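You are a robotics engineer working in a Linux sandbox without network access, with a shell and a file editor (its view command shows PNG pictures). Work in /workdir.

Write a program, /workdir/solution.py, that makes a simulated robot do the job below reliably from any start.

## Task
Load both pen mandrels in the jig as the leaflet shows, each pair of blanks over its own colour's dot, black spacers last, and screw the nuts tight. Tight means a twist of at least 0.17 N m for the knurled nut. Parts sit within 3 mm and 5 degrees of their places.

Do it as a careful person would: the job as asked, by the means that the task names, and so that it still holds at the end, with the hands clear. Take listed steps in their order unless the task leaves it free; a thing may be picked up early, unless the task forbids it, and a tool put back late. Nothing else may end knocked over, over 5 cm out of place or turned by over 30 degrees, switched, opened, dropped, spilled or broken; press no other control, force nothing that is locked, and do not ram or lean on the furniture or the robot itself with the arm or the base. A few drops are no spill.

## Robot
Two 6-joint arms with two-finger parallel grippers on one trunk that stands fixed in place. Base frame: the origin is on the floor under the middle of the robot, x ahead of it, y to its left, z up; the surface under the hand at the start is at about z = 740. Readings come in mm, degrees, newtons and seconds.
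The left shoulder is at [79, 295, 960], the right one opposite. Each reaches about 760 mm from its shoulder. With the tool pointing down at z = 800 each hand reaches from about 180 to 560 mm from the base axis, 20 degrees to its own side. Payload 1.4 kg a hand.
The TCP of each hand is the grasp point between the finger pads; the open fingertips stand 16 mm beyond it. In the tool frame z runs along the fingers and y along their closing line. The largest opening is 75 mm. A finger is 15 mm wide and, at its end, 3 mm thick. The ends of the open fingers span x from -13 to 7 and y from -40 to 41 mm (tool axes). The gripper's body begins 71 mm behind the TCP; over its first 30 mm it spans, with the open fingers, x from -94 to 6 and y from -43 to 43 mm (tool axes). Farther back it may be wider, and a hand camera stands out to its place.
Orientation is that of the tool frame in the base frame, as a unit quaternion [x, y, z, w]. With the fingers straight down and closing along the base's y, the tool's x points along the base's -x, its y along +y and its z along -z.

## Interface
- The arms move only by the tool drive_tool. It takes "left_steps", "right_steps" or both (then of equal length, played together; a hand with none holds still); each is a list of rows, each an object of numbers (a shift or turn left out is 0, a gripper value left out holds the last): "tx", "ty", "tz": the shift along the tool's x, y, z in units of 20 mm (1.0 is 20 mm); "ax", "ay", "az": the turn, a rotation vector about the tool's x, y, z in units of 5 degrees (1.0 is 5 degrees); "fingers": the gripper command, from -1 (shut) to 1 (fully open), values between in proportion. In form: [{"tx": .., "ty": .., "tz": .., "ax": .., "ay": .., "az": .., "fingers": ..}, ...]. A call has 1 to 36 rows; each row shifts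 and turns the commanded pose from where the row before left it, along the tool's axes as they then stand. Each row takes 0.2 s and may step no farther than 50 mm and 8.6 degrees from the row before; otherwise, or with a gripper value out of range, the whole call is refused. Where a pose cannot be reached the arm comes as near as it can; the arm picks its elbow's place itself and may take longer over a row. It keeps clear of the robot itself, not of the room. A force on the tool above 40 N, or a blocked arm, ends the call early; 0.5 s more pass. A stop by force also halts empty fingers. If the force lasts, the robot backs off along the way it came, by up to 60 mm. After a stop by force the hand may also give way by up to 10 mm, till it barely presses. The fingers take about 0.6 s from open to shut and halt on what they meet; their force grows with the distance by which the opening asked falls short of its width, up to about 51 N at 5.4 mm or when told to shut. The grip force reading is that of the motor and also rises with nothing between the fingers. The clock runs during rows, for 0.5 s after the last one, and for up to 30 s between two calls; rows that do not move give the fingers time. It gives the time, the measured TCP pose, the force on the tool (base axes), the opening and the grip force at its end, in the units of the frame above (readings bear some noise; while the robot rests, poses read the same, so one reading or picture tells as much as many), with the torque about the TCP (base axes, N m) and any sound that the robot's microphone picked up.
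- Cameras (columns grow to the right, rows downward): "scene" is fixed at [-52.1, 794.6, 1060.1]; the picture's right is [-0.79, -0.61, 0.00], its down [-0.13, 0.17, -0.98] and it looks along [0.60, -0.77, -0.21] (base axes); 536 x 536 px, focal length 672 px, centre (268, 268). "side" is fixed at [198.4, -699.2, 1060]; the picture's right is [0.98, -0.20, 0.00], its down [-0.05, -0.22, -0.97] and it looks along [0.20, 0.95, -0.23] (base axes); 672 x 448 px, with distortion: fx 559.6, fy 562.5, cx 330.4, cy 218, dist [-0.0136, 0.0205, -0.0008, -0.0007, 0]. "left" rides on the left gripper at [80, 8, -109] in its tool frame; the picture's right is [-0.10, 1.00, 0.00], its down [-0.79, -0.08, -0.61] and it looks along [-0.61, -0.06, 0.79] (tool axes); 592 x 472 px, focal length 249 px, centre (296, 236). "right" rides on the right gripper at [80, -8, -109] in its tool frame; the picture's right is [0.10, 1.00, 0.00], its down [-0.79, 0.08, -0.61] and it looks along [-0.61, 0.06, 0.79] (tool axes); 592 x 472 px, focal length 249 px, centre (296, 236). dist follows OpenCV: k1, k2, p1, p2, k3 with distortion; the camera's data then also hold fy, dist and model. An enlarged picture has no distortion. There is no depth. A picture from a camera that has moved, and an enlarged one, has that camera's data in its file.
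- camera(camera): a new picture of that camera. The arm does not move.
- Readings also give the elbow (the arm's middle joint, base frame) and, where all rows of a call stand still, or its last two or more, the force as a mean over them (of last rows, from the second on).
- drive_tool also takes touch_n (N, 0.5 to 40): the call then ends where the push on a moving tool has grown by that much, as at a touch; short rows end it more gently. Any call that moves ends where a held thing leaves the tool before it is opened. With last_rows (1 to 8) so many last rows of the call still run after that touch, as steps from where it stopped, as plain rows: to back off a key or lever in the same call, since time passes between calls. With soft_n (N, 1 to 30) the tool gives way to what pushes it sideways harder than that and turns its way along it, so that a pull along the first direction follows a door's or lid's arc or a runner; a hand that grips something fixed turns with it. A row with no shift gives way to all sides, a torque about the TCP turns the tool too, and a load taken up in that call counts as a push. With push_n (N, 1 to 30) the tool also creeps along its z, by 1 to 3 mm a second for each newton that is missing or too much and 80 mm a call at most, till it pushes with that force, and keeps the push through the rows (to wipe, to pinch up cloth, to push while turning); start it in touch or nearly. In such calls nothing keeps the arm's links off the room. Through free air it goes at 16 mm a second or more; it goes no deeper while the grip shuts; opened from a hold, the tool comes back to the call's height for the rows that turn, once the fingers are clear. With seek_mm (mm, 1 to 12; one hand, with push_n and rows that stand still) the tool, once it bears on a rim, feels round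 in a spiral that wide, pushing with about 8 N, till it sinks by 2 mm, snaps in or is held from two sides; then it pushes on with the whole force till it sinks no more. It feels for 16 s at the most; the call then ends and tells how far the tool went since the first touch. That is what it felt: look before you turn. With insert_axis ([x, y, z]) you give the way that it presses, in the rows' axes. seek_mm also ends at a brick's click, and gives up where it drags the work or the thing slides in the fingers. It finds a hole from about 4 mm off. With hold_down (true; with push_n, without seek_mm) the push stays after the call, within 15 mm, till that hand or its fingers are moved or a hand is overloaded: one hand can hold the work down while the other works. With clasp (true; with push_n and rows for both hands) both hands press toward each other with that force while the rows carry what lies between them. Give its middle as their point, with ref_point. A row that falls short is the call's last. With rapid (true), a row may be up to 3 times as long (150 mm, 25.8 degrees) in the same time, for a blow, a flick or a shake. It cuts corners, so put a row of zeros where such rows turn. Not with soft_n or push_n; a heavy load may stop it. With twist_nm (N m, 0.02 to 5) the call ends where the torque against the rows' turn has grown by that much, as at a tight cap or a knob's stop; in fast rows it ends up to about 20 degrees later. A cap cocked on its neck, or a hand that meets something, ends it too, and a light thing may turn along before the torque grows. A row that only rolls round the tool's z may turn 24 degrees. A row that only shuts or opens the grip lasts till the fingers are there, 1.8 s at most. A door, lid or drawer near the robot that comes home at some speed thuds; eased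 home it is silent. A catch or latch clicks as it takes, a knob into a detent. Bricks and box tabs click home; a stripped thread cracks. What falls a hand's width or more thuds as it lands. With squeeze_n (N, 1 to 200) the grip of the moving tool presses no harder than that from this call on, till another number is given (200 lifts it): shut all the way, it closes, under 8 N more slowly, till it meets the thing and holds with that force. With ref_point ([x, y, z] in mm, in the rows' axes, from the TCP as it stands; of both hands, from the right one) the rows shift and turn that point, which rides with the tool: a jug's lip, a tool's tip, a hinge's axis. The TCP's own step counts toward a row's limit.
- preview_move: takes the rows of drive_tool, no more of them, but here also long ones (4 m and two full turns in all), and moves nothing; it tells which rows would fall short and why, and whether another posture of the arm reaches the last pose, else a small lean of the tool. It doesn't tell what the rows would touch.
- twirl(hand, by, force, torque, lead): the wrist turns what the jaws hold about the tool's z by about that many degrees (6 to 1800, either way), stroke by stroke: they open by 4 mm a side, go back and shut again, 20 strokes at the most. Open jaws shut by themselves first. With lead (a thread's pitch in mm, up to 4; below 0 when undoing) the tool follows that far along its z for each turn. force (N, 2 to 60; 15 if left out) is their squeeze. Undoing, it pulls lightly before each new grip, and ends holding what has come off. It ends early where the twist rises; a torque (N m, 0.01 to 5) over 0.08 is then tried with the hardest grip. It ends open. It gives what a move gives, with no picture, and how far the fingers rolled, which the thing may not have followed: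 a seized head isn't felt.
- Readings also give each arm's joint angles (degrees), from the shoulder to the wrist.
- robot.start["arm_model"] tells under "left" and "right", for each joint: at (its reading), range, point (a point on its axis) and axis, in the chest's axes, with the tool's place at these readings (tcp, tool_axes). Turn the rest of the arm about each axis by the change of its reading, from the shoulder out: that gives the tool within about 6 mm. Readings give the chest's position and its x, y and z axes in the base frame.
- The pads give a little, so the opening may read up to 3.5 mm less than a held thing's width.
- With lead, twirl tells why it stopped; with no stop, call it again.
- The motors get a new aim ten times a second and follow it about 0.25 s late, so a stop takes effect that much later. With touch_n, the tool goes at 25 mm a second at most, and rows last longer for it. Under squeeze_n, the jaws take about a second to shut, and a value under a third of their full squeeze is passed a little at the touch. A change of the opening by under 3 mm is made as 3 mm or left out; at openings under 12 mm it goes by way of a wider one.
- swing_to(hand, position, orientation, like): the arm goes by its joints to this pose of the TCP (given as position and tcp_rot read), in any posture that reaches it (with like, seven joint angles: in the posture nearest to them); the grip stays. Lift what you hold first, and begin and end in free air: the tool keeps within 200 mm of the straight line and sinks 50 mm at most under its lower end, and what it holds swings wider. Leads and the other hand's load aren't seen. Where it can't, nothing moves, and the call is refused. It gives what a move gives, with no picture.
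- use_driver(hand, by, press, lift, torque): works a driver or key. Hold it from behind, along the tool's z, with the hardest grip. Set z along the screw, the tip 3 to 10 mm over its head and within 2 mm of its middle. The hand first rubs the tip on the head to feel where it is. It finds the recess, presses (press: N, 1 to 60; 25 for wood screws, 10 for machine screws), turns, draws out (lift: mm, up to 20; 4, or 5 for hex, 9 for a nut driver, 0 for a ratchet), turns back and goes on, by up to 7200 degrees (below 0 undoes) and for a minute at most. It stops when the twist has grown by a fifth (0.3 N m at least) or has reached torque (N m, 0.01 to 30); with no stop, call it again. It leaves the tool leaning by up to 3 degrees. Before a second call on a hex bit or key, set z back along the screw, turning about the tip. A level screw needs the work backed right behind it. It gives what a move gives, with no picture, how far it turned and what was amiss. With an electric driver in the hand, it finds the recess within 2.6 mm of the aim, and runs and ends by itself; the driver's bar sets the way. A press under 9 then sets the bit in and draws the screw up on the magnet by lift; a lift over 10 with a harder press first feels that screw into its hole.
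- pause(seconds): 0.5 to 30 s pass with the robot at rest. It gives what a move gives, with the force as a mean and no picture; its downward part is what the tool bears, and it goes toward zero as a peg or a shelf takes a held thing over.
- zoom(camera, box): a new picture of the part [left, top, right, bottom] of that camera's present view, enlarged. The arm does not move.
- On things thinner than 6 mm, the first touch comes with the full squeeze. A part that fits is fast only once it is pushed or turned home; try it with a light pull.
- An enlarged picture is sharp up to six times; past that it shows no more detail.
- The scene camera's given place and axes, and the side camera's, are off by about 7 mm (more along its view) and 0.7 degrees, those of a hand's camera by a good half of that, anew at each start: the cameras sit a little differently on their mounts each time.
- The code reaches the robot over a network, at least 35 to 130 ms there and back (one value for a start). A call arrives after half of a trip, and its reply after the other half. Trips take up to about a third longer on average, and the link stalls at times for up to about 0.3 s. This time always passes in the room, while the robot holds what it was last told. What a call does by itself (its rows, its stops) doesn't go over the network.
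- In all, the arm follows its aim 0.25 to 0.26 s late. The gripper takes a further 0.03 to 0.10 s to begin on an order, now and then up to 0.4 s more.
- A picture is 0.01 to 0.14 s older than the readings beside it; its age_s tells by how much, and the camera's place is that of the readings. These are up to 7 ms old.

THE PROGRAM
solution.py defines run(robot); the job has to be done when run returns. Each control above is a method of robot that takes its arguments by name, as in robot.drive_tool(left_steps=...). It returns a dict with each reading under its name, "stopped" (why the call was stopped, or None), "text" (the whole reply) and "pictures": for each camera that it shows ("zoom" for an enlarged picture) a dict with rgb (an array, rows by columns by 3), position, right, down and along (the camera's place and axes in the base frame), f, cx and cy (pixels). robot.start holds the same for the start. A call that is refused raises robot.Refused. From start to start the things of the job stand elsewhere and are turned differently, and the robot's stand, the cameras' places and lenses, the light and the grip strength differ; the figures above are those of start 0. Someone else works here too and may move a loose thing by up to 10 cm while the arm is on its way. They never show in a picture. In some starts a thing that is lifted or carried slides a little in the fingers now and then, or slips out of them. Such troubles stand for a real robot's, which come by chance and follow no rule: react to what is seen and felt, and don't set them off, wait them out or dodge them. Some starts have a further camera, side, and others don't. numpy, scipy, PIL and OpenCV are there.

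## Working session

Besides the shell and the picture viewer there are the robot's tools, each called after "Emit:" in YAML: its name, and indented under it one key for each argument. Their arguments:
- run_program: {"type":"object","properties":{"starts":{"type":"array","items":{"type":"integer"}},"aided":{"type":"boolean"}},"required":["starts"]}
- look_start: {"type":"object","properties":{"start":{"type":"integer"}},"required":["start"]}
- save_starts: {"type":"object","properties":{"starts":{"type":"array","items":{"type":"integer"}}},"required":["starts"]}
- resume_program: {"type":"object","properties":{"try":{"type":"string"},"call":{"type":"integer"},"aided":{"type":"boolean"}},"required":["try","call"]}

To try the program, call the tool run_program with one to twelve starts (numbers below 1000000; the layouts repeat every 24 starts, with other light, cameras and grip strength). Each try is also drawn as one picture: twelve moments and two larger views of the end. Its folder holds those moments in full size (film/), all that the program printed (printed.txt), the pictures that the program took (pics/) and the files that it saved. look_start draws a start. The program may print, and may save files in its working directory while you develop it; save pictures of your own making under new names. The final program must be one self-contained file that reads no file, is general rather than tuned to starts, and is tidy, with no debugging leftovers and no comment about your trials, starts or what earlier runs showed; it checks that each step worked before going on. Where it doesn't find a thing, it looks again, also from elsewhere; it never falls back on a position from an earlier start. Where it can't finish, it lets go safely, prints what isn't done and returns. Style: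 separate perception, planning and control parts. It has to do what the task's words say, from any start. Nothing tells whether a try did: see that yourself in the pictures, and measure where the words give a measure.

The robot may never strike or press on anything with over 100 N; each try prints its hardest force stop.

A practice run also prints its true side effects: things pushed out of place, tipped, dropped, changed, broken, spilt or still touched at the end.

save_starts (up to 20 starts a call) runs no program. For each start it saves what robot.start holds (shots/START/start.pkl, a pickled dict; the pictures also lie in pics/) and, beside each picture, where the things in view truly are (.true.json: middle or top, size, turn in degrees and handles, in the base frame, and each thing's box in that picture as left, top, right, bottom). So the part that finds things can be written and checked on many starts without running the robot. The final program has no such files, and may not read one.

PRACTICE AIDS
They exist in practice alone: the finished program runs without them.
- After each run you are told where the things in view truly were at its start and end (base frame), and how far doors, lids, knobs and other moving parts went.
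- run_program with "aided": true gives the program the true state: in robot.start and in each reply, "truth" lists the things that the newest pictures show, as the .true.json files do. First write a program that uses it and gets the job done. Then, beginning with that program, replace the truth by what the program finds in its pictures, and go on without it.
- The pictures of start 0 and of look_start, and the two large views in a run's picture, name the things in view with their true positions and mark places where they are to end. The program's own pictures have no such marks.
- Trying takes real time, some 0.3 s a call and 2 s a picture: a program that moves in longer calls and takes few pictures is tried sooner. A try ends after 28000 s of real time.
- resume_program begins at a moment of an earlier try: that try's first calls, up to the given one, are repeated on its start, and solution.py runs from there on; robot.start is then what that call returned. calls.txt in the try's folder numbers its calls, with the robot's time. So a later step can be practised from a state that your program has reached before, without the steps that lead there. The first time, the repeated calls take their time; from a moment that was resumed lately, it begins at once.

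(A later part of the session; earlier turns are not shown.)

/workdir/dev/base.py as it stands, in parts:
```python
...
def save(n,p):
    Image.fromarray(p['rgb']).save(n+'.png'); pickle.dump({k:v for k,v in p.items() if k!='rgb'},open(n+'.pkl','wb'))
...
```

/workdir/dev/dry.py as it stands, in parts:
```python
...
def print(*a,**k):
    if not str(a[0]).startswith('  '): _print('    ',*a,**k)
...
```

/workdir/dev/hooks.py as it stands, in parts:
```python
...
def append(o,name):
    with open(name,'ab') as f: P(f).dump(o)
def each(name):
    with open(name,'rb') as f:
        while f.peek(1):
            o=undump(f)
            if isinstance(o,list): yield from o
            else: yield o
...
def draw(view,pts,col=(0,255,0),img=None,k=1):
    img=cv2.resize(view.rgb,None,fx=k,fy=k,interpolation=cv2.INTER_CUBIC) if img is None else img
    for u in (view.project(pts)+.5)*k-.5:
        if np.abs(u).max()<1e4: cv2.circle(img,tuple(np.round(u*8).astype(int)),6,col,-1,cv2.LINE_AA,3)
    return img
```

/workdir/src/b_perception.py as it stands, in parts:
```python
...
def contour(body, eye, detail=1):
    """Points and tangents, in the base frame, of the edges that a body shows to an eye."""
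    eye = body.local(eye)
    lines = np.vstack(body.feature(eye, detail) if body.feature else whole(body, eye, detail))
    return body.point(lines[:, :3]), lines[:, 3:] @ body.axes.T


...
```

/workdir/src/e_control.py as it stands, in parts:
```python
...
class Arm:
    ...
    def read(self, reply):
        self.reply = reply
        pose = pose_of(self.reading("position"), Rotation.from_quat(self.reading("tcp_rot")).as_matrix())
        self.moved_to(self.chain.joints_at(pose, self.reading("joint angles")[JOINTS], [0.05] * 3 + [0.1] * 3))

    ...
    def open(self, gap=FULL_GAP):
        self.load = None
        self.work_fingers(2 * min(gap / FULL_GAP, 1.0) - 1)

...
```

View /tmp/a.png

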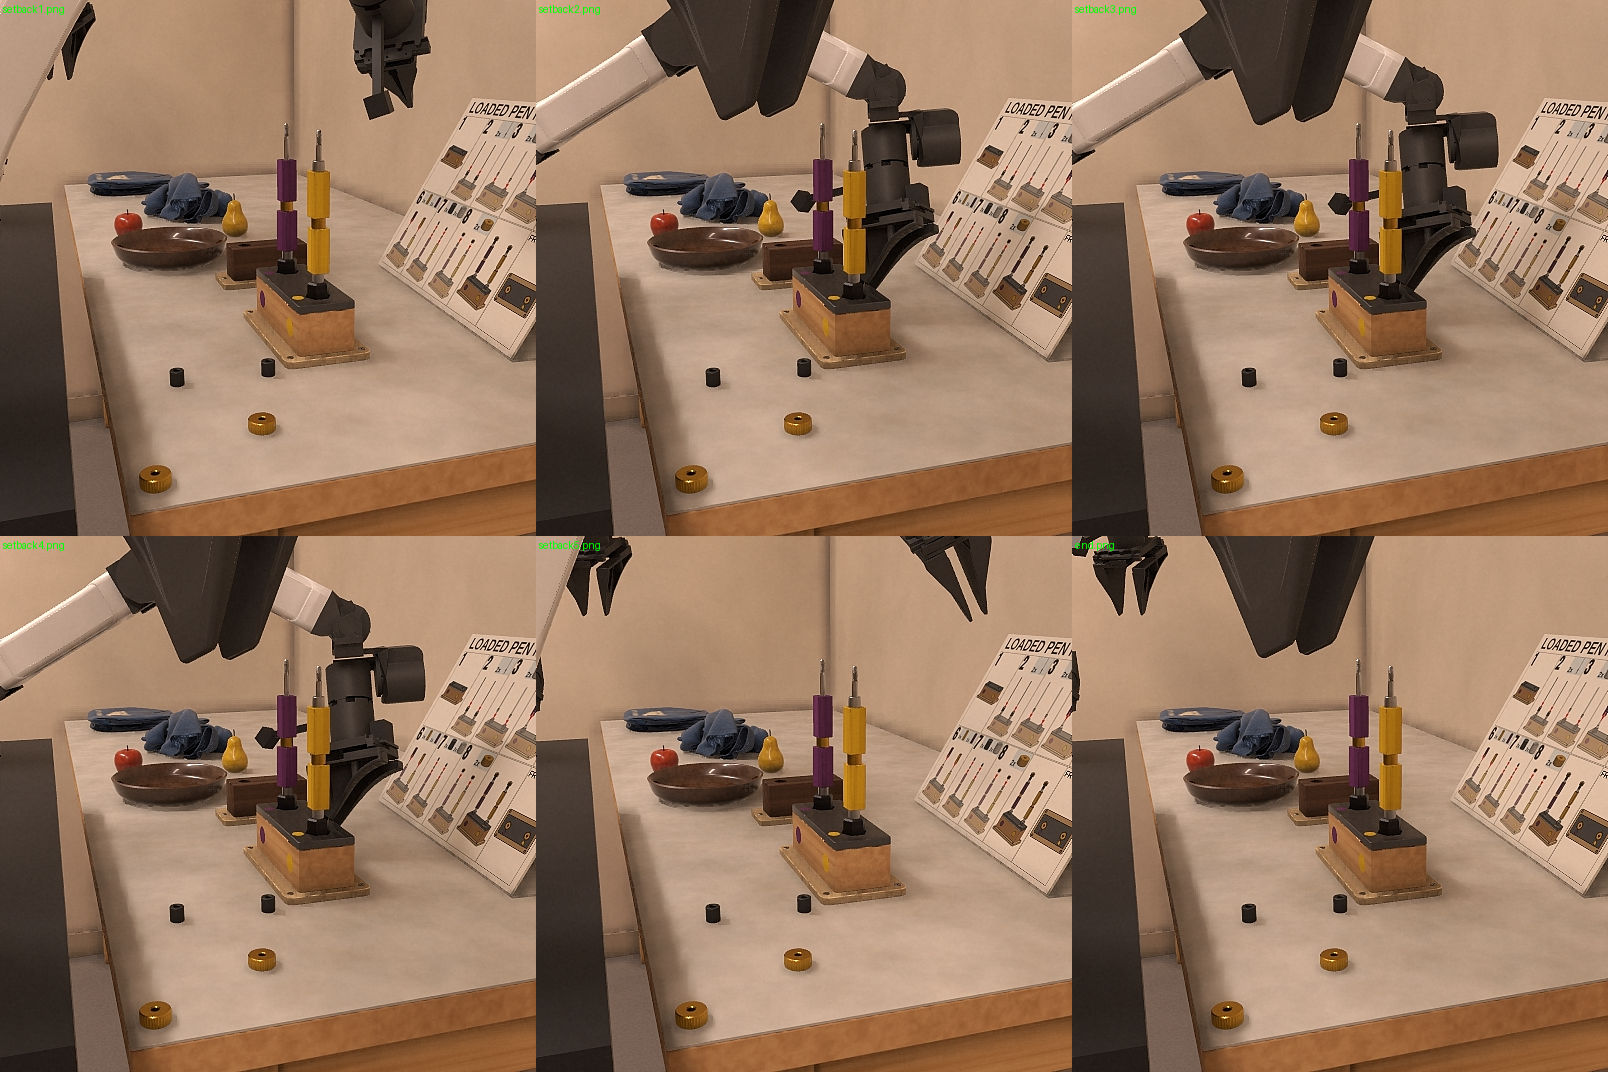

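```bash
cd /workdir; cat > /tmp/t.py <<'E'
exec(open('/workdir/dev/ld.py').read())
ims=[]
for _,n,body,f,v,a,k in each('/workdir/runs/061_start117/sees.pkl'):
    if n in (632,1076,1511):
        img=draw(v,contour(f,v.eye,3)[0]); img=draw(v,contour(body,v.eye,3)[0],(255,0,0),img)
        if v.mask is not None: img[v.mask>0,2]=150
        ims.append(img[::-1,::-1]); print(n,f.score,f.at-body.at,a,v.eye)
Image.fromarray(np.hstack(ims)).save('/tmp/a.png')
E
python3 /tmp/t.py; sed -n 60,535p src/d_planning.py
```

```text
632 0.23101475191033605 [-3.51  0.67 13.74] (12, array([0., 0., 0.]), 0.03, 0.0) [452.91 203.97 871.97]
1076 0.20624881875351622 [-1.91 -4.13  9.33] (12, array([0., 0., 0.]), 0.03, 0.0) [454.27 202.99 868.58]
1511 0.2190830646070948 [-1.65 -1.95 11.03] (12, array([0., 0., 0.]), 0.03, 0.0) [453.31 203.89 871.29]
    balls = []
    for x, y, rounding, low, high in prisms(body):
        radius = np.hypot(x, y) + rounding
        inset = min(radius, (high - low) / 2)
        for z in np.linspace(low + inset, high - inset, int((high - low) / (radius + 6)) + 1):
            balls.append((*body.point([0, 0, z]), radius))
    return np.array(balls)


def hulls_of(body):
    """Sets of points whose hulls cover a body."""
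    hulls = []
    for x, y, rounding, low, high in prisms(body):
        corners = np.array(list(product({x, -x}, {y, -y}, (low - 0.5, high + 0.5))))
        hulls.append(body.point(np.vstack(corners[:, None] + arc(rounding + 1 + min(x, 10) / 4, 0, 12)[:, :3])))
    return hulls


def finger_hulls(pose, gap):
    """Sets of points whose hulls cover the ends of the fingers."""
    corners = np.array([(x, gap / 2 + y, z) for z, thick, low in ((18, 5, -9), (-14, 15, -36)) for x in (low, 9) for y in (-2, thick)])
    return [carried(pose, corners * [1, side, 1]) for side in (1, -1)]


def distances(points, solids):
    """From each point to the nearest solid."""
    flat = points.reshape(-1, 3)
    nearest = np.full(len(flat), 2 * FAR)
    columns = np.ascontiguousarray(flat.T)
    for pose, half, rounding in solids:
        bounds = np.abs(pose[:3, :3]) @ (half + [rounding, rounding, 0]) + 1.5 * FAR
        near = np.flatnonzero((np.abs(columns - pose[:3, 3:]) < bounds[:, None]).all(0))
        x, y, z = np.abs(pose[:3, :3].T @ (columns[:, near] - pose[:3, 3:])) - half[:, None]
        side = np.hypot(np.maximum(x, 0), np.maximum(y, 0)) + np.minimum(np.maximum(x, y), 0) - rounding
        gap = np.hypot(np.maximum(side, 0), np.maximum(z, 0)) + np.minimum(np.maximum(side, z), 0)
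        nearest[near] = np.minimum(nearest[near], gap)
    return nearest.reshape(points.shape[:-1])


class World:
    """What is known to be on the table."""
    STAND = [block((-200, -420, 770), (160, 420, 850))]
    UNSEEN = [block((AREA[0][0], -1000, TABLE), (1200, 1000, TABLE + RACK_SEAT + MANDREL + 5))]

    def __init__(self):
        self.bodies, self.jig, self.clutter = [], None, list(self.UNSEEN)
        self.stacks, self.spots, self.mishaps = [], None, []

    def solids(self, without=(), lenient=False):
        clutter = [(pose, half, rounding - 2 * BRUSH * lenient) for pose, half, rounding in self.clutter]
        return self.STAND + clutter + [solid for body in self.bodies if body not in without for solid in solids_of(body, lenient)]

    def screens(self):
        return [solid for body in self.fixtures for solid in solids_of(body)]

    def by_a_foot(self, body):
        """Whether a part rests on the table close to the jig or the rack."""
        return (body.kind in PARTS and body.at[2] < TABLE + 15
                and distances(body.point(np.outer([0, 1], body.height * UP)), self.screens()).min() < PARTS[body.kind][0] + 12)

    def of_kind(self, *kinds):
        return [body for body in self.bodies if body.kind in kinds]

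    @property
    def fixtures(self):
        return self.of_kind("jig", "rack")

    def loose(self, *kinds):
        """Those that are not yet in the jig."""
        return [body for body in self.of_kind(*kinds) if not any(body in stack.bodies for stack in self.stacks)]

    def missing(self):
        """The kinds of which the map holds too few."""
        return [kind for kind, count in COUNTS.items() if len(self.of_kind(kind)) < count]

    def misgivings(self, chain, poses):
        """What it costs to use tool poses like those at which a step has failed."""
        return sum(3.0 * (np.linalg.norm(difference(poses, pose) * TURN_WEIGHT, axis=-1) < 90)
                   for other, pose in self.mishaps if other is chain)

    def changed(self, without, added=()):
        other = copy(self)
        other.bodies = [body for body in self.bodies if body not in without] + list(added)
        return other

    def mark_spots(self):
        """Places to put a part down at: those amid the things that stand on the table."""
        known = np.array([body.at[:2] for body in self.bodies], np.float32)
        grid = np.stack(np.meshgrid(*[np.arange(*ends, 20.0) for ends in AREA], TABLE), -1).reshape(-1, 3)
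        hull = cv2.convexHull(known)
        self.spots = grid[[cv2.pointPolygonTest(hull, (x, y), True) > 5 for x, y, _ in grid]]


def arm_balls(chain, joints, gap, load=None):
    """Centres and radii of balls that cover forearm, hand and load."""
    links = chain.links(joints)
    tool = links[..., 5, :, :] @ chain.tool
    camera = [*carried(chain.mount(), CAMERA_BALL[None, :3])[0], CAMERA_BALL[3]]
    balls = np.vstack([FINGER_BALLS, FINGER_BALLS * [1, -1, 1, 1], HAND_BALLS, camera] + ([balls_of(load)] if load else []))
    sides = np.sign(balls[:, 1:2]) * (np.arange(len(balls)) < 2 * len(FINGER_BALLS))[:, None]
    centres = carried(tool, balls[:, :3]) + sides * (np.asarray(gap)[..., None] / 2 * tool[..., :3, 1])[..., None, :]
    elbow, wrist, knuckle, palm = np.moveaxis(chain.riding(links, chain.points)[..., 2:, :], -2, 0)
    limb = [wrist + share * (elbow - wrist) for share in (0, 0.17, 0.34, 0.5)] + [knuckle + (knuckle - palm) / 3]
    return np.concatenate([centres, np.stack(limb, -2)], -2), np.r_[balls[:, 3], [48] * len(limb)]


def clearance(chain, joints, solids, gap, load=None, table=True):
    """How far the arm, with this opening and load, stays from the solids and from the table."""
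    centres, radii = arm_balls(chain, joints, gap, load)
    room = distances(centres, solids) - radii
    above = centres[..., 2] - radii - TABLE
    above[..., :0 if table else 2 * len(FINGER_BALLS)] = FAR
    return np.minimum(np.minimum(room, above).min(-1), FAR)


# ---- Ways through free air -------------------------------------------------------------

LEVERS = np.array([9.0, 9.0, 7.0, 4.5, 3.5, 2.5])        # mm that a degree of each joint may move the hand


def span(a, b):
    return np.linalg.norm((a - b) * LEVERS, axis=-1)


def route(chain, start, goal, solids, gap, load=None, margin=22.0):
    """Joint poses from start to goal that keep the margin; near their ends, as much of it as can be gained."""
    ends = clearance(chain, np.array([start, goal]), solids, gap, load)
    places = chain.pose(np.array([start, goal]))[:, :3, 3]

    def free(joints):
        away = np.linalg.norm(chain.pose(joints)[:, None, :3, 3] - places, axis=-1)
        return clearance(chain, joints, solids, gap, load) >= np.minimum(margin, (ends - 1.5 + gain * away).min(1))

    def passable(a, b):
        return free(np.linspace(a, b, int(span(a, b) / 14) + 3)[1:-1]).all()

    def shortened(way):
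        last = next(k for k in range(len(way) - 1, 0, -1) if k == 1 or passable(way[0], way[k]))
        return [way[0]] + (shortened(way[last:]) if last < len(way) - 1 else [way[last]])

    random = np.random.default_rng(0)
    for gain, count in ((0.2, 300), (0.08, 300), (0.08, 900)):
        if passable(start, goal):
            return [start, goal]
        share = np.clip(random.uniform(-0.4, 1.4, (count, 1)), 0, 1)
        scatter = (random.normal(size=(count, 6)) - [0, 0.8, 0, 0, 0, 0]) * random.uniform(2, 28, (count, 1)) * [0.4, 1, 1, 0.4, 0.4, 0.3]
        scatter[:, 3] -= scatter[:, 1:3].sum(1) * random.uniform(0.5, 1, count)   # the hand keeps most of its lean
        nodes = np.clip(start + share * (goal - start) + scatter, *chain.limits.T)
        nodes = np.vstack([start, goal, nodes[free(nodes)]])
        tightness = clearance(chain, nodes, solids, gap, load).clip(10) ** -2.0
        costs, checked = (span(nodes[:, None], nodes) ** 2 + 60 ** 2) * (tightness + tightness[:, None]), set()
        for _ in range(200):
            before = dijkstra(costs, indices=1, return_predecessors=True)[1]
            if before[0] < 0:
                break
            way = [0]
            while way[-1] != 1:
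                way.append(before[way[-1]])
            barred = [pair for pair in zip(way, way[1:]) if pair not in checked and not passable(*nodes[list(pair)])]
            if not barred:
                return shortened(nodes[way])
            checked.update(zip(way, way[1:]))
            for a, b in barred:
                costs[a, b] = costs[b, a] = 0
    return None


def paced(way, step):
    """Joint poses along a way, at most step apart, easing in and out."""
    lengths = np.r_[0, np.cumsum([max(span(a, b), np.abs(a - b).sum() * step / 7.5) for a, b in zip(way, way[1:])])]
    marks = [0.0]
    while marks[-1] < lengths[-1] or len(marks) < 2:
        corner = np.abs(lengths - marks[-1]).min()
        marks.append(min(lengths[-1], marks[-1] + min(step, step / 3 + corner / 2)))
    return np.stack([np.interp(marks[1:], lengths, column) for column in np.transpose(way)], -1)


# ---- Places to look from ---------------------------------------------------------------

OVER_FLOOR = 6.0 * UP                                    # where a small part would show


def perches_of(fixture):
    """Places over the top and the foot of the jig or the rack, where a dropped part may come to rest."""
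    (x, y, _, _, top), (foot_x, foot_y, _, _, foot) = prisms(fixture)
    plate = [(u, v, top) for u, v in product(evenly(x - 8, 17), evenly(y - 8, 17))]
    ledge = [(u, v, foot) for u, v in product(evenly(foot_x - 7, 17), evenly(foot_y - 7, 17)) if abs(u) > x or abs(v) > y]
    return fixture.point(plate + ledge) + OVER_FLOOR


def in_sight(chain, joints, points, solids):
    """How well each pose's wide view would show each point, from 0 to 1."""
    cameras = chain.pose(joints) @ chain.mount()
    rays = points - cameras[:, None, :3, 3]
    local, length = rays @ cameras[:, :3, :3], np.linalg.norm(rays, axis=-1)
    across, down = np.moveaxis(local[..., :2] / np.maximum(local[..., 2:], 1), -1, 0)
    quality = ((np.abs(across) < 1.08) & (down > -0.86) & (down < -0.2)
               & (rays[..., 2] < -0.42 * length)) * np.clip((620 - length) / 200, 0, 1)
    rows, columns = np.nonzero(quality)
    toward = rays[rows, columns] / rays[rows, columns][:, 2:]
    for rise in (12, 32, 55):
        quality[rows, columns] *= distances(points[columns] + rise * toward, solids) > 4
    return quality


def from_a_corner(chain, joints, body, solids):
    """How well each pose would show a body from all of its three axes at once."""
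    eyes = (chain.pose(joints) @ chain.mount())[:, :3, 3]
    return in_sight(chain, joints, body.middle[None], solids)[:, 0] * np.abs(unit(body.local(eyes))).min(1)


def viewpoints(chain, world, count, lowest, tilts, random):
    """Random poses in free air, with the hand no lower than lowest and leaning within tilts."""
    azimuth, reach = random.uniform(-85, 85, count), random.uniform(230, 600, count)
    places = chain.points[0] * [1, 1, 0] + heading(azimuth) * reach[:, None]
    places[:, 2] = random.uniform(lowest, 1060, count)
    axes = tool_axes(azimuth + random.normal(0, 22, count), random.uniform(*tilts, count),
                     random.normal(0, 1, count) * random.choice([10, 50], count))
    joints, reached = chain.solve(pose_of(places, axes), rounds=10)
    joints = joints[reached & (places[:, 0] > AREA[0][0] + 10)]
    return joints[clearance(chain, joints, world.solids(), FULL_GAP) > 28]


# ---- Grips and transfers ---------------------------------------------------------------

AZIMUTHS = np.arange(0.0, 360.0, 10.0)
STAND_OFF = 45.0                                         # from where the hand comes to a rod, and leaves it
EASY = 10.0                                              # transfers that cost less leave the hand ample room
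ROD_PINCH, SHALLOW_PINCH = (-1, 0, 3), (-1.5, 0, 14)     # the shallow one is for parts that touch a wall
NUT_LIFT = 35.0                                          # from the spacer to clear over the tip
FLATTEST = 75.0                                          # the tool's lean while it stands a mandrel on the table
JAW_ROOM = 6.0                                           # between each open finger and the thing


@dataclass(frozen=True)
class Grip:
    """The tool leans by tilt from a thing's axis; its point pinch lies on that axis at height."""
    tilt: float
    height: float
    pinch: tuple
    cost: float = 0.0
    lean: float = 0.0                                    # sideways; the closing fingers tip the thing by as much
    askew: float = 0.0                                   # from the faces of a blank
    spin: float = 0.0                                    # round the fingers

    def tool(self, azimuth):
        """The tool's pose in the thing's axes."""
        axes = yawed(azimuth + self.askew) @ turned([self.lean, 0, 0]) @ tool_axes(0, self.tilt, self.spin)
        return pose_of(self.height * UP - axes @ self.pinch, axes)

    @property
    def endwise(self):
        return abs(self.spin) == 90

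    def opening(self, body):
        """The gap with which the fingers come to a body."""
        return (body.height if self.endwise else width_of(body, self.askew)) + 2 * JAW_ROOM


def lying_grips(body):
    """The grips with which a thing that lies can be taken from above, to be stood up."""
    if body.kind == "mandrel":
        return [Grip(tilt, height, (-1, 0, 7), abs(tilt - 90) / 15 + abs(height - 200) / 15, spin=spin)
                for tilt, height, spin in product((55, 72, 90, 108, 125), (182, 196, 210), (0, 180))]
    if body.kind in BLANKS:
        return [Grip(tilt, 42, (0, 0, 10), (tilt - 58) / 4) for tilt in (58, 65, 72)]
    return [Grip(tilt, body.height / 2, (0, 0, 13), abs(tilt - 68) / 8 + abs(askew) / 6, askew=askew)
            for tilt, askew in product((60, 68, 76), (0, 15, -15))]


def shifting_grips(body):
    """The grips, across it or by its ends, with which a part that lies can be moved as it lies."""
    grip, grips = partial(Grip, height=body.height / 2, pinch=(1.5, 0, 10 if body.kind in BLANKS else 12)), []
    for side, lean in product((1, -1), (-25, -12, 0, 14, 28, 42)):
        grips += [grip(90 + aside, cost=1 + abs(lean) / 20 + abs(aside) / 4, askew=-side * lean, spin=side * 90)
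                  for aside in ((0,) if body.kind in BLANKS else (0, 15, -15))]
        grips += [grip(90 + side * lean, cost=abs(lean) / 20 + abs(askew) / 6, askew=askew, spin=90 - side * 90)
                  for askew in ((0,) if body.kind in BLANKS else (0, 18, -18))]
    return grips + [replace(each, pinch=SHALLOW_PINCH, cost=each.cost + 4) for each in grips if 42 in (abs(each.askew), abs(each.tilt - 90))]


def steepest(body):
    """How far the tool can lean while it stands a part on the table."""
    return 57 if body.kind in BLANKS else 47


def grips_for(body):
    """The grips with which a thing can be fitted."""
    if body.lying:
        return lying_grips(body)
    if body.kind == "mandrel":
        return [Grip(tilt, height, ROD_PINCH, abs(tilt - 62) / 10 + (height - 105) / 40)
                for tilt in (57, 62, 68, 75) for height in (105, 135)]
    if body.kind in BLANKS:
        return [Grip(tilt, height, (0, 0, 7), abs(tilt - 48) / 8 + (height - 30) / 10)
                for tilt, height in ((30, 30), (37, 30), (43, 30), (48, 30), (52, 38), (43, 38), (57, 42))]
    return [Grip(tilt, 8.2 + 1.5 * (body.kind == "spacer"), (1.5, 0, 12), abs(tilt - 45) / 8) for tilt in (25, 32, 39, 45, 49)]


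def relay_grips(body):
    """The grips with which a part can be moved to a better place."""
    if body.lying:
        return shifting_grips(body)
    tilts = (4, 15, 25, 32, 39, 45)
    if body.kind in BLANKS:
        return [Grip(tilt, 38, (0, 0, 7), abs(lean) / 3 + 3 * (askew != 0), lean, askew) for tilt in (*tilts, 52, 57)
                for lean, askew in ((0, 0), (10, 0), (-10, 0), (0, 22), (0, 45), (0, -22))]
    usual = [Grip(tilt, min(body.height - 3.3, height) + tilt / 90 + abs(lean) / 9, (1.5, 0, 12),
                  abs(lean) / 5 + (height - 8) / 4, lean)
             for tilt in tilts for lean in (0, 10, -10, 20, -20) for height in (8, 14)[:1 + (body.kind == "spacer")]]
    return (usual + [Grip(tilt, 8.2, SHALLOW_PINCH, 4) for tilt in (43, 48)]
            + [Grip(tilt, 8.2, (1.5, 0, 12), tilt / 15) for tilt in (56, 64) if body.at[2] > TABLE + 40])


WRENCH_GRIPS = [Grip(tilt, 5.5, (-2, 0, 5), abs(tilt - 45) / 10) for tilt in (39, 45, 52, 60)]


def width_of(body, askew=0.0):
    """How far a body keeps the fingers apart."""
    across = np.abs(heading(askew * (body.kind in BLANKS))).sum()
    return 2 * across * (ROD_RADIUS if body.kind == "mandrel" else PARTS[body.kind][0])


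def forward(poses):
    """The level direction in which the fingers point."""
    return unit(np.cross(poses[..., :3, 1], UP))


def slack_of(chain, joints):
    return np.minimum(joints - chain.limits[:, 0], chain.limits[:, 1] - joints).min(-1)


def stance_costs(chain, poses, stages, solids, gaps):
    """What it costs to work at each tool pose, by way of stages (back, up, least room); inf if barred."""
    costs, rows = np.zeros(poses.shape[:-2]), np.ones(poses.shape[:-2], bool)
    joints, gaps, elbow = chain.guess(poses), np.broadcast_to(gaps, costs.shape), 180.0
    for back, up, least in stages:
        joints[rows], reached = chain.solve(shifted(poses[rows], up * UP - back * forward(poses[rows])), joints[rows], 10)
        rows[rows], elbow = reached, np.minimum(elbow, joints[..., 2])
        if not rows.any():
            break
        room = clearance(chain, joints[rows], solids, gaps[rows], table=False)
        slack = slack_of(chain, joints[rows])
        costs[rows] += 6 / np.clip(room - least + 1, 0.1, 14) + 3 / (np.minimum(slack, 15) + 1)
        rows[rows] = (room > least) & (slack > 1)
        if not rows.any():
            break
    stretch = np.maximum(level_distance(poses[..., :3, 3], chain.points[0]) - 500, 0) / 90
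    costs += (np.abs(joints[..., 4] - 90) / 45) ** 2 + stretch ** 2 + np.clip((62 - elbow) / 10, 0, 2.5) ** 2
    return np.where(rows, costs, np.inf)


def hidden_share(chain, poses, body, solids):
    """How much of a part the solids hide from the camera at each tool pose."""
    eyes = (poses @ chain.mount())[..., None, :3, 3]
    radius, *ends = (PARTS[body.kind][0], 1, body.height) if body.kind in PARTS else (ROD_RADIUS, 175, 205)
    marks = body.point(np.vstack([arc(radius, z, 4)[:, :3] for z in np.linspace(*ends, 3)]))
    shares = np.linspace(0.05, 0.85, 18)[:, None, None, None, None]
    return (distances(marks + shares * (eyes - marks), solids) < 2).any(0).mean(-1)


def hover_height(body, grip):
    """How far above its grip the hand first stops."""
    return 30 if body.lying else body.height - grip.height + 22


def grip_costs(chain, world, body, grips, lenient):
    solids, costs = world.solids([body], lenient), np.full((len(grips), len(AZIMUTHS)), np.inf)
    columns = AZIMUTHS == 90 if body.lying else AZIMUTHS % (90 if body.kind in BLANKS else 10) == 0
    poses = body.pose @ np.array([grip.tool(AZIMUTHS[columns]) for grip in grips])
    if body.kind == "mandrel" and not body.lying:
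        stages, hidden = ((0, 0, 8), (STAND_OFF, 0, 8), (0, RACK_HEIGHT, 8)), 0.0
    else:
        high = np.array([hover_height(body, grip) for grip in grips])
        stages = ((0, 0, 2.5), (0, high.max() / 2, 2.5), (0, high.max(), 5))
        hidden = hidden_share(chain, shifted(poses, high[:, None, None] * UP), body, solids)
        hidden = np.where(hidden > 0.3, np.inf, 10 * hidden) + 2 * hidden_share(chain, poses, body, solids)
    gaps = np.c_[[grip.opening(body) for grip in grips]]
    costs[:, columns] = stance_costs(chain, poses, stages, solids, gaps) + hidden + world.misgivings(chain, poses)
    if body.kind == "mandrel" and body.lying:
        ways = np.array([raised(chain, pose, body, grip.height) for pose, grip in zip(poses[:, 0], grips)])
        costs[:, columns] += stance_costs(chain, ways, ((0, 0, 5),), solids, gaps).mean(1, keepdims=True) / 2
    return costs + np.c_[[grip.cost for grip in grips]]


def pick_costs(chain, world, body, grips):
    """Costs of taking a body up, or of putting it down, by grip and azimuth."""
    costs = grip_costs(chain, world, body, grips, False)
    if body.kind in PARTS and (body.lying or distances(body.at[None], world.screens())[0] < PARTS[body.kind][0] + 6):
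        return np.minimum(costs, grip_costs(chain, world, body, grips, True) + np.where(costs < np.inf, 2, 6))
    return costs


def way_out(arm, world, part):
    """The level direction in which the hand can draw a part farthest into the open."""
    shifts, solids = np.multiply.outer([12.0, 30.0], heading(AZIMUTHS)), world.solids([part])
    joints, reached = arm.chain.solve(shifted(arm.pose, shifts), arm.joints)
    room = (2 * distances(np.r_[part.middle[:2], TABLE + 4] + shifts, solids)
            + clearance(arm.chain, joints, solids, arm.gap, table=False))
    return heading(AZIMUTHS[np.where(reached, room, -FAR).sum(0).argmax()])


def standing_cost(arms, world, part):
    """What it costs to take a part that lies, so that it can be stood up."""
    return min(99, *(pick_costs(arm.chain, world, part, lying_grips(part)).min() for arm in arms))


def handier(arms, world, body):
    """A part that lies is the same from both ends; this gives it the way round that suits the hands."""
    ways_round = [body, body.flipped()] if body.lying and body.kind in PARTS else []
    return min(ways_round, key=partial(standing_cost, arms, world), default=body)


def clockwise_runs(costs):
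    """For how many azimuths in a row, clockwise from each, the costs stay low."""
    return np.cumprod([np.roll(costs < 9, k, -1) for k in range(16)], 0).sum(0)


def fit_costs(chain, world, body, grips, stack):
    """Costs of fitting a body at its place in the jig, by grip and by azimuth from the jig's x."""
    poses = pose_of(stack.entry(body), world.jig.axes) @ np.array([grip.tool(AZIMUTHS) for grip in grips])
    depth = min(stack.entry(body)[2] - stack.seat(body)[2], 80)
    solids = world.solids((body, *stack.bodies))
    stages = ((0, 32, 10), (0, 0, 10), (0, -depth / 2, 8), (0, -depth, 6), (STAND_OFF, -depth, 8))
    costs = stance_costs(chain, poses, stages, solids, width_of(body) + 2 * JAW_ROOM) + world.misgivings(chain, poses)
    if body.kind in BLANKS:
        costs += 6 * (AZIMUTHS % 90 > 0) + np.abs(wrap(AZIMUTHS, 90)) / 10
    if body.kind == "nut":                               # its first turn should be a long one
        steps = clockwise_runs(costs)
        costs = np.where(steps > 4, costs / 2 + (16 - steps) / 3, np.inf)
    return costs


def outlooks(arm, world, tool, place):
    """Poses to both sides of this one from which the camera shows a place past what the hand holds."""
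    ahead, found = forward(tool), []
    aside, back = np.array(list(product((45, 35, 25), range(70, 131, 10)))).T
    for left in (np.cross(UP, ahead), np.cross(ahead, UP)):
        poses = shifted(tool, np.outer(aside, left) - np.outer(back, ahead))
        cameras = poses @ arm.chain.mount()
        _, down, along = np.einsum("ni,nij->jn", place - cameras[:, :3, 3], cameras[:, :3, :3])
        joints, reached = arm.chain.solve(poses)
        room = clearance(arm.chain, joints, world.solids(), arm.gap, arm.load)
        usable = reached & (room > 10) & (down > -0.8 * along)
        if usable.any():
            found.append(poses[usable][(np.minimum(room, 17) + aside / 4 - back / 20)[usable].argmax()])
    return sorted(found, key=lambda pose: level_distance(pose[:3, 3], arm.pose[:3, 3]))


def free_depth(arm, pose, most, world):
    """How far the hand can sink from a pose, with a rod between its fingers."""
    depths = np.arange(most, 0, -2.0)[::-1]
    joints, reached = arm.chain.solve(shifted(pose, -np.outer(depths, UP)), arm.joints)
    free = reached & (clearance(arm.chain, joints, world.solids(), arm.gap + 8) > 3.5)
    return depths[np.cumprod(free) > 0].max(initial=0.0)


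def free_turn(arm, pose, centre, solids):
    """How far the hand can swing from a pose, clockwise round the upright through centre."""
    angles = -np.arange(3.0, 160, 3)
    joints, reached = arm.chain.solve(swung(pose, centre, angles))
    free = (reached & (slack_of(arm.chain, joints) > 2) & (np.abs(joints[:, 4] - 90) < 60)
            & (clearance(arm.chain, joints, solids, 50) > 8))
    return angles[np.cumprod(free) > 0].min(initial=0.0)


def best_wrench(arms, world, stack):
    """The arm, grip and azimuth from which a nut on its rod can be turned farthest at a stroke."""
    nut, options = stack.bodies[-1], []
    poses = pose_of(nut.at, np.eye(3)) @ np.array([grip.tool(AZIMUTHS) for grip in WRENCH_GRIPS])
    for arm in arms:
        costs = stance_costs(arm.chain, poses, ((0, 0, 8), (0, -8, 8), (STAND_OFF, 0, 8)), world.solids(stack.bodies), 50)
        costs = costs / 3 - clockwise_runs(costs) + np.c_[[grip.cost for grip in WRENCH_GRIPS]]
        grip, azimuth = np.unravel_index(costs.argmin(), costs.shape)
        options.append((costs.min(), arm, WRENCH_GRIPS[grip], AZIMUTHS[azimuth]))
    return min(options, key=lambda option: option[0])[1:]
```

View /tmp/a.png

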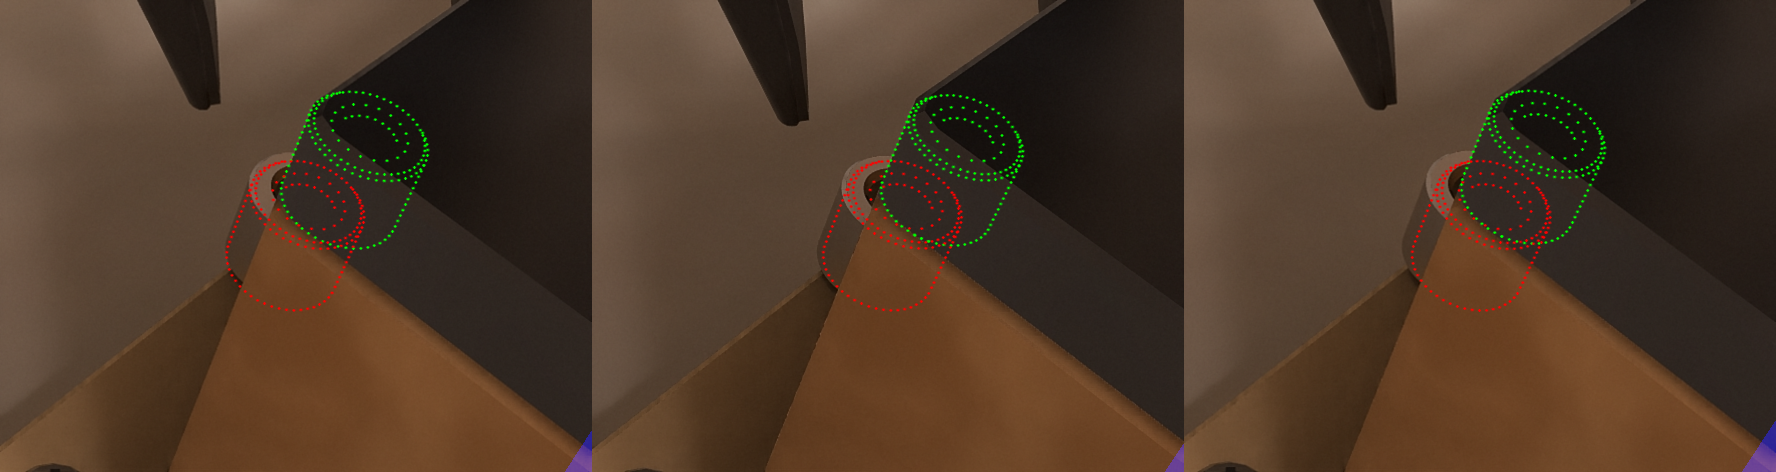

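```bash
cd /workdir; cat dev/x_cont.py dev/x_b2.py; sed -n 120,221p src/a_base.py; sed -n 594,790p src/d_planning.py; tail -3 runs/061_start117/calls.txt
```

```text
def cont(robot,path,before=None):
    robot,J=resumed(robot,path+'/job.pkl'); W=J.world; t=time.time()
    for a in J.arms:
        a.robot=robot; a.read(robot.start); a.aim=a.joints; a.command=a.chain.read_pose(a.joints); a.load=None
    for s in W.stacks: s.threaded=getattr(s,'threaded',s.tight)
    J.worker=None; Survey.run=lambda s:None
    try:
        if before: before(J)
        J.work(); print('Both done')
    except (Hopeless,Trouble) as e: print('The job is not done',e)
    except Exception: print(traceback.format_exc()[-900:])
    J.finish(); snap(robot,'end'); dump(J,'job.pkl'); dump([l for l in LOG if l[0]!='see'],'log.pkl')
    print('calls',robot.n,'setbacks',SETB[0],'t %.0f'%robot.t,'real %.0f'%(time.time()-t),[len(s.bodies) for s in W.stacks],[s.tight for s in W.stacks])
def run(robot):
    side='left' if robot.start['left_finger_gap']<9 else 'right'
    def tell(tag):
        r=robot.camera(camera=side); q=robot.pause(seconds=0.5)
        P=np.array(q[side+'_position'])
        t=min((t for t in r['truth'] if 'mandrel' in t['name']),key=lambda t:np.linalg.norm(np.array(t['centre'])[:2]-P[:2]))
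        print(tag,{k:v for k,v in t.items() if k not in('box','size','name','handles')},P,q[side+'_wrist_force'],q[side+'_finger_gap'])
    tell('stuck')
    robot.drive_tool(**{side+'_steps':[{'fingers':2*16/75-1},{},{},{}]})
    tell('open')

def evenly(limit, step):
    """Values from -limit to limit, about step apart, with zero among them."""
    count = int(limit / step + 0.5)
    return np.arange(-count, count + 1) * limit / max(count, 1)


def feeling_round(radius):
    """Level offsets to try in turn: none at first, then round a circle."""
    return [np.zeros(3), *(radius * heading(np.array([180.0, 0, 90, 270, 135, 315, 45, 225])))]


def level_distance(a, b):
    return np.linalg.norm((np.asarray(a) - b)[..., :2], axis=-1)


def tool_axes(azimuth, tilt, spin=0.0):
    """The tool leaning by tilt from straight down toward azimuth, then rolled by spin."""
    return (yawed(azimuth) @ turned(np.multiply.outer(180.0 - np.asarray(tilt), [0, 1, 0]))
            @ yawed(spin))


def pose_of(place, axes):
    """Homogeneous matrices of places and axes."""
    place, axes = np.asarray(place, float), np.asarray(axes, float)
    pose = np.zeros(np.broadcast_shapes(place.shape[:-1], axes.shape[:-2]) + (4, 4))
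    pose[..., :3, :3], pose[..., :3, 3], pose[..., 3, 3] = axes, place, 1.0
    return pose


def shifted(pose, shift):
    return pose_of(pose[..., :3, 3] + shift, pose[..., :3, :3])


def swung(pose, centre, angles):
    """A pose turned about the upright through centre, rising and sinking as on the thread."""
    return pose_of(centre + np.multiply.outer(angles, UP) * PITCH / 360, yawed(angles)) @ shifted(pose, -centre)


def carried(pose, points):
    """Points given in a pose's own axes, in the frame of that pose."""
    return points @ np.swapaxes(pose[..., :3, :3], -1, -2) + pose[..., None, :3, 3]


def difference(goal, pose):
    """The shift and the turn that take pose to goal."""
    turn = turn_of(goal[..., :3, :3] @ np.swapaxes(pose[..., :3, :3], -1, -2))
    return np.concatenate([goal[..., :3, 3] - pose[..., :3, 3], turn], -1)


@dataclass(eq=False)
class Body:
    """A rigid thing; `at` is the middle of its lower face."""
    kind: str
    at: np.ndarray
    axes: np.ndarray = field(default_factory=lambda: np.eye(3))
    score: float = 0.0
    colours: tuple = ()
    feature: object = None                               # the piece of it that is looked for, if not all
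    pivot: float = None                                  # the height of that piece

    def point(self, local):
        return self.at + np.asarray(local, float) @ self.axes.T

    def local(self, point):
        return (point - self.at) @ self.axes

    @property
    def yaw(self):
        return bearing(self.axes[:, 0])

    @property
    def lying(self):
        return self.axes[2, 2] < 0.5

    @property
    def height(self):
        return HEIGHTS[self.kind]

    @property
    def middle(self):
        return self.point([0, 0, self.height / 2 if self.pivot is None else self.pivot])

    @property
    def top(self):
        return self.point([0, 0, self.height])

    @property
    def pose(self):
        return pose_of(self.at, self.axes)

    def moved(self, shift, turn=(0, 0, 0)):
        """A copy that is shifted, and turned about its middle."""
        turn = turned(turn)
        return replace(self, at=self.middle + shift + turn @ (self.at - self.middle), axes=turn @ self.axes)

    def flipped(self):
        """A copy of a lying body that is turned end for end."""
        return self.moved(0.0, 180 * UP)

    def posed(self, pose):
        return replace(self, at=pose[:3, 3].copy(), axes=pose[:3, :3].copy())
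    return Transfer(arm, body, grips[grip], AZIMUTHS[first], AZIMUTHS[second], goal, costs.min())


def cheapest(transfers):
    return min((each for each in transfers if each and each.cost < np.inf), key=lambda each: each.cost, default=None)


def direct_transfer(arms, world, bodies, stack):
    """The best way to bring one of the bodies to the stack in one go; None if there is none."""
    options = []
    for arm, body in product(arms, bodies):
        if body.lying:
            continue
        grips = grips_for(body)
        taking = pick_costs(arm.chain, world, body, grips)
        if np.isfinite(taking).any():
            options.append(best_transfer(arm, body, grips, taking, fit_costs(arm.chain, world, body, grips, stack), stack))
    return cheapest(options)


def raising(arms, world, mandrel):
    """The best way to take up a mandrel that lies; None if there is none."""
    grips = lying_grips(mandrel)
    return cheapest(best_transfer(arm, mandrel, grips, pick_costs(arm.chain, world, mandrel, grips),
                                  np.zeros((len(grips), len(AZIMUTHS))), None) for arm in arms)


def within_reach(arms, world, body, most=np.inf):
    """Whether a hand can take a part up at less than this cost."""
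    return any(pick_costs(arm.chain, world, body, grips).min() < most
               for grips in (grips_for(body), relay_grips(body))[:1 + (body.kind in PARTS)] for arm in arms)


def placings(world, body, spot, upright):
    """Ways to put a part down on a spot."""
    if upright:
        return [replace(body, at=spot, axes=yawed(world.jig.yaw + yaw)) for yaw in (0, 30, -30)[:1 + 2 * (body.kind in BLANKS)]]
    return [body.moved(spot + PARTS[body.kind][0] * UP - body.middle, yaw * UP) for yaw in (0, 50, -50, 100, -100, 150, -150)]


def best_placing(world, body, ways, suits, upright):
    """The best of the ways (arm, grips as taken, grips as left, costs of taking) to a spot where suits(world, part) holds."""
    room = distances(world.spots + 8 * UP, world.solids([body]))
    order = np.argsort(level_distance(world.spots, world.jig.point([-140, 0, 0])) / 8 - np.minimum(room, 70))
    found = []
    for spot in world.spots[order][room[order] > 30][:80 * bool(ways)]:
        if any(level_distance(spot, option.goal.middle) < 35 for option in found):
            continue
        for moved in placings(world, body, spot, upright):
            after = world.changed([body], [moved])
            option = cheapest(best_transfer(arm, body, grips, taking, pick_costs(arm.chain, after, moved, leaving), moved)
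                              for arm, grips, leaving, taking in ways)
            if option and suits(after, moved):
                found.append(option)
                break
        if len(found) > 2:
            break
    return cheapest(found)


def relay(arms, world, body, suits, upright=True):
    """A way to move a part to a free spot that suits it; None if there is none."""
    grips, ways = lying_grips(body) if body.lying and upright else relay_grips(body), []
    for arm in arms:
        taking = pick_costs(arm.chain, world, body, grips)
        best = [k for k in np.argsort(taking.min(1))[:6] if taking[k].min() < np.inf]
        leaving = [replace(grips[k], lean=0, tilt=min(grips[k].tilt, steepest(body))) if upright else grips[k] for k in best]
        ways += [(arm, [grips[k] for k in best], leaving, taking[best])] * bool(best)
    return best_placing(world, body, ways, suits, upright)


def overturning(arms, world, stack):
    """A way to take a nut off its rod and to put it down so steeply that it falls on its other face."""
    nut, grip = stack.bodies[-1], Grip(90, 5.5, (-1, 0, 11))
    poses, stages = nut.pose @ grip.tool(AZIMUTHS[None]), ((0, 0, 8), (0, NUT_LIFT, 8), (STAND_OFF, 0, 8))
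    ways = [(arm, [grip], [grip], stance_costs(arm.chain, poses, stages, world.solids(stack.bodies), 50)) for arm in arms]
    return best_placing(world, Body("nut", nut.at, turned([-127, 0, 0])), ways, lambda *_: True, upright=False)


def blockers_of(arms, world, body):
    """The fewest neighbours that keep the hands from a part; none if moving them would not help."""
    blockers = sorted((other for other in world.loose(*PARTS) if other is not body and level_distance(other.at, body.at) < 190),
                      key=lambda other: -level_distance(other.at, body.at))
    if within_reach(arms, world, body) or not within_reach(arms, world.changed(blockers), body):
        return []
    for other in list(blockers):
        if within_reach(arms, world.changed([each for each in blockers if each is not other]), body):
            blockers.remove(other)
    return blockers


def clear_way(arms, world, body, depth=1):
    """A way to move one of the neighbours that keep the hands from a part."""
    blockers = blockers_of(arms, world, body)
    option = cheapest(relay(arms, world, other, lambda after, _: within_reach(arms, after.changed(blockers), body))
                      for other in blockers)
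    return option or cheapest(clear_way(arms, world, other, depth - 1) for other in blockers if depth)


def suiting(arms, stacks, most):
    """A test of whether a part can be taken to one of the stacks at less than this cost."""
    def suits(world, part):
        direct = cheapest(direct_transfer(arms, world, [part], stack) for stack in stacks)
        return direct is not None and direct.cost < most
    return suits


def bring_out(arms, world, bodies, stacks):
    """A step toward having one of these parts where it can be taken to one of the stacks."""
    for most in (EASY, np.inf):
        option = cheapest(relay(arms, world, body, suiting(arms, stacks, most)) for body in bodies)
        if option:
            return option
    return (cheapest(relay(arms, world, body, lambda after, part: standing_cost(arms, after, part) < 6, upright=False)
                     for body in bodies if body.lying) or cheapest(clear_way(arms, world, body) for body in bodies))


def raised(chain, pose, mandrel, height):
    """Poses by which a hand that holds a lying mandrel at this height draws it up till it hangs."""
    ways = -np.outer(np.linspace(0, height, 9), mandrel.axes[:, 2])
    level = ways[np.abs(level_distance(pose[:3, 3] + ways, chain.points[0]) - 370).argmin()]
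    angles = np.radians(np.arange(15.0, 91, 15))[:, None]
    return shifted(pose, (1 - np.cos(angles)) * level + np.sin(angles) * height * UP)


def hanging_pose(arm, pose):
    """The steep pose of the tool at this place from which its camera best sees a hanging mandrel."""
    poses = pose_of(pose[:3, 3], tool_axes(bearing(forward(pose)), np.array([28.0, 18, 8, 0])))
    joints, reached = arm.chain.solve(poses, arm.joints)
    return poses[np.argmax(reached & (slack_of(arm.chain, joints) > 3))]


def hole_under(world, place):
    """Where a mandrel stands that has slid into a hole right under this place; None if there is no hole."""
    rack = world.of_kind("rack")[0]
    floors = ([rack.point([side * RACK_PITCH / 2, 0, RACK_SEAT]) for side in (1, -1)]
              + [stack.socket - SHANK * UP for stack in world.stacks])
    return next((floor for floor in floors if level_distance(floor, place) < 12), None)


def parking_pose(arm, world):
    """The pose of the held mandrel on the nearest free spot; it leans if the hand can't get so flat."""
    spots = world.spots[distances(world.spots + 8 * UP, world.solids()) > 25]
    to_tool, options = np.linalg.inv(arm.load.pose), []
    lean = max(np.degrees(np.arccos(-to_tool[2, 2])) - FLATTEST, 0) * np.cross(UP, forward(to_tool))
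    for spot in sorted(spots, key=lambda spot: level_distance(spot, arm.held.at)):
        azimuths = bearing(spot - arm.chain.points[0]) + np.array([0.0, 25, -25]) - bearing(forward(to_tool))
        poses = pose_of(spot, yawed(azimuths) @ turned(lean))
        stages = ((0, 0, 10), (0, JIG_HEIGHT + 14, 10), (STAND_OFF, 0, 10))
        costs = stance_costs(arm.chain, poses @ to_tool, stages, world.solids(), FULL_GAP / 2)
        if costs.min() < np.inf and within_reach([arm], world, arm.load.posed(poses[costs.argmin()]), 7):
            room = distances(spot[None] + 8 * UP, world.solids())[0]
            options.append((costs.min() + level_distance(spot, arm.held.at) / 40 - min(room, 60) / 10, poses[costs.argmin()]))
        if len(options) > 7:
            break
    return min(options, key=lambda option: option[0], default=(0, None))[1]


def shut_in(arms, world):
    """The parts that the hands could hardly get at with the mandrels in the jig, and the stacks as they then are."""
    later = world.changed(world.loose("mandrel", *PARTS))
    stacks = [copy(stack) for stack in world.stacks]
    for stack in stacks:
        mandrel = Body("mandrel", np.zeros(3))
        stack.bodies = [replace(mandrel, at=stack.seat(mandrel))]
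        later.clutter = later.clutter + [column(stack.socket, 18, MANDREL - SHANK)]
    return [part for part in world.loose(*PARTS) if not within_reach(arms, later, part, 8)], stacks


def next_transfer(arms, world):
    """What to move next, going through the leaflet's steps on both mandrels in turn."""
    level = min(len(stack.bodies) for stack in world.stacks)
    stacks = [stack for stack in world.stacks if len(stack.bodies) == level]
    urgent, later = [part for part in world.loose(*PARTS) if part.at[2] > TABLE + 40], stacks
    if not any(stack.bodies for stack in world.stacks):
        urgent, later = shut_in(arms, world)
    for part in urgent:                                  # they would only get harder to reach
        early = bring_out(arms, world, [part], later)
        if early:
            return early
    option = (cheapest(raising(arms, world, mandrel) for mandrel in world.loose("mandrel") if mandrel.lying)
              or cheapest(direct_transfer(arms, world, world.loose(stack.needs), stack) for stack in stacks))
    if option is None and level == 0:
        return cheapest(clear_way(arms, world, mandrel) for mandrel in world.loose("mandrel"))
    if option is None:
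        return cheapest(bring_out(arms, world, world.loose(stack.needs), [stack]) for stack in stacks)
    if level > 0 and option.cost > EASY + 1:
        detour = relay(arms, world, option.body, suiting(arms, [option.goal], EASY))
        return detour if detour and detour.cost + 3 < option.cost else option
    return option
1215 2171.8 s swing_to
1216 2179.1 s drive_tool
1217 2179.2 s camera
```

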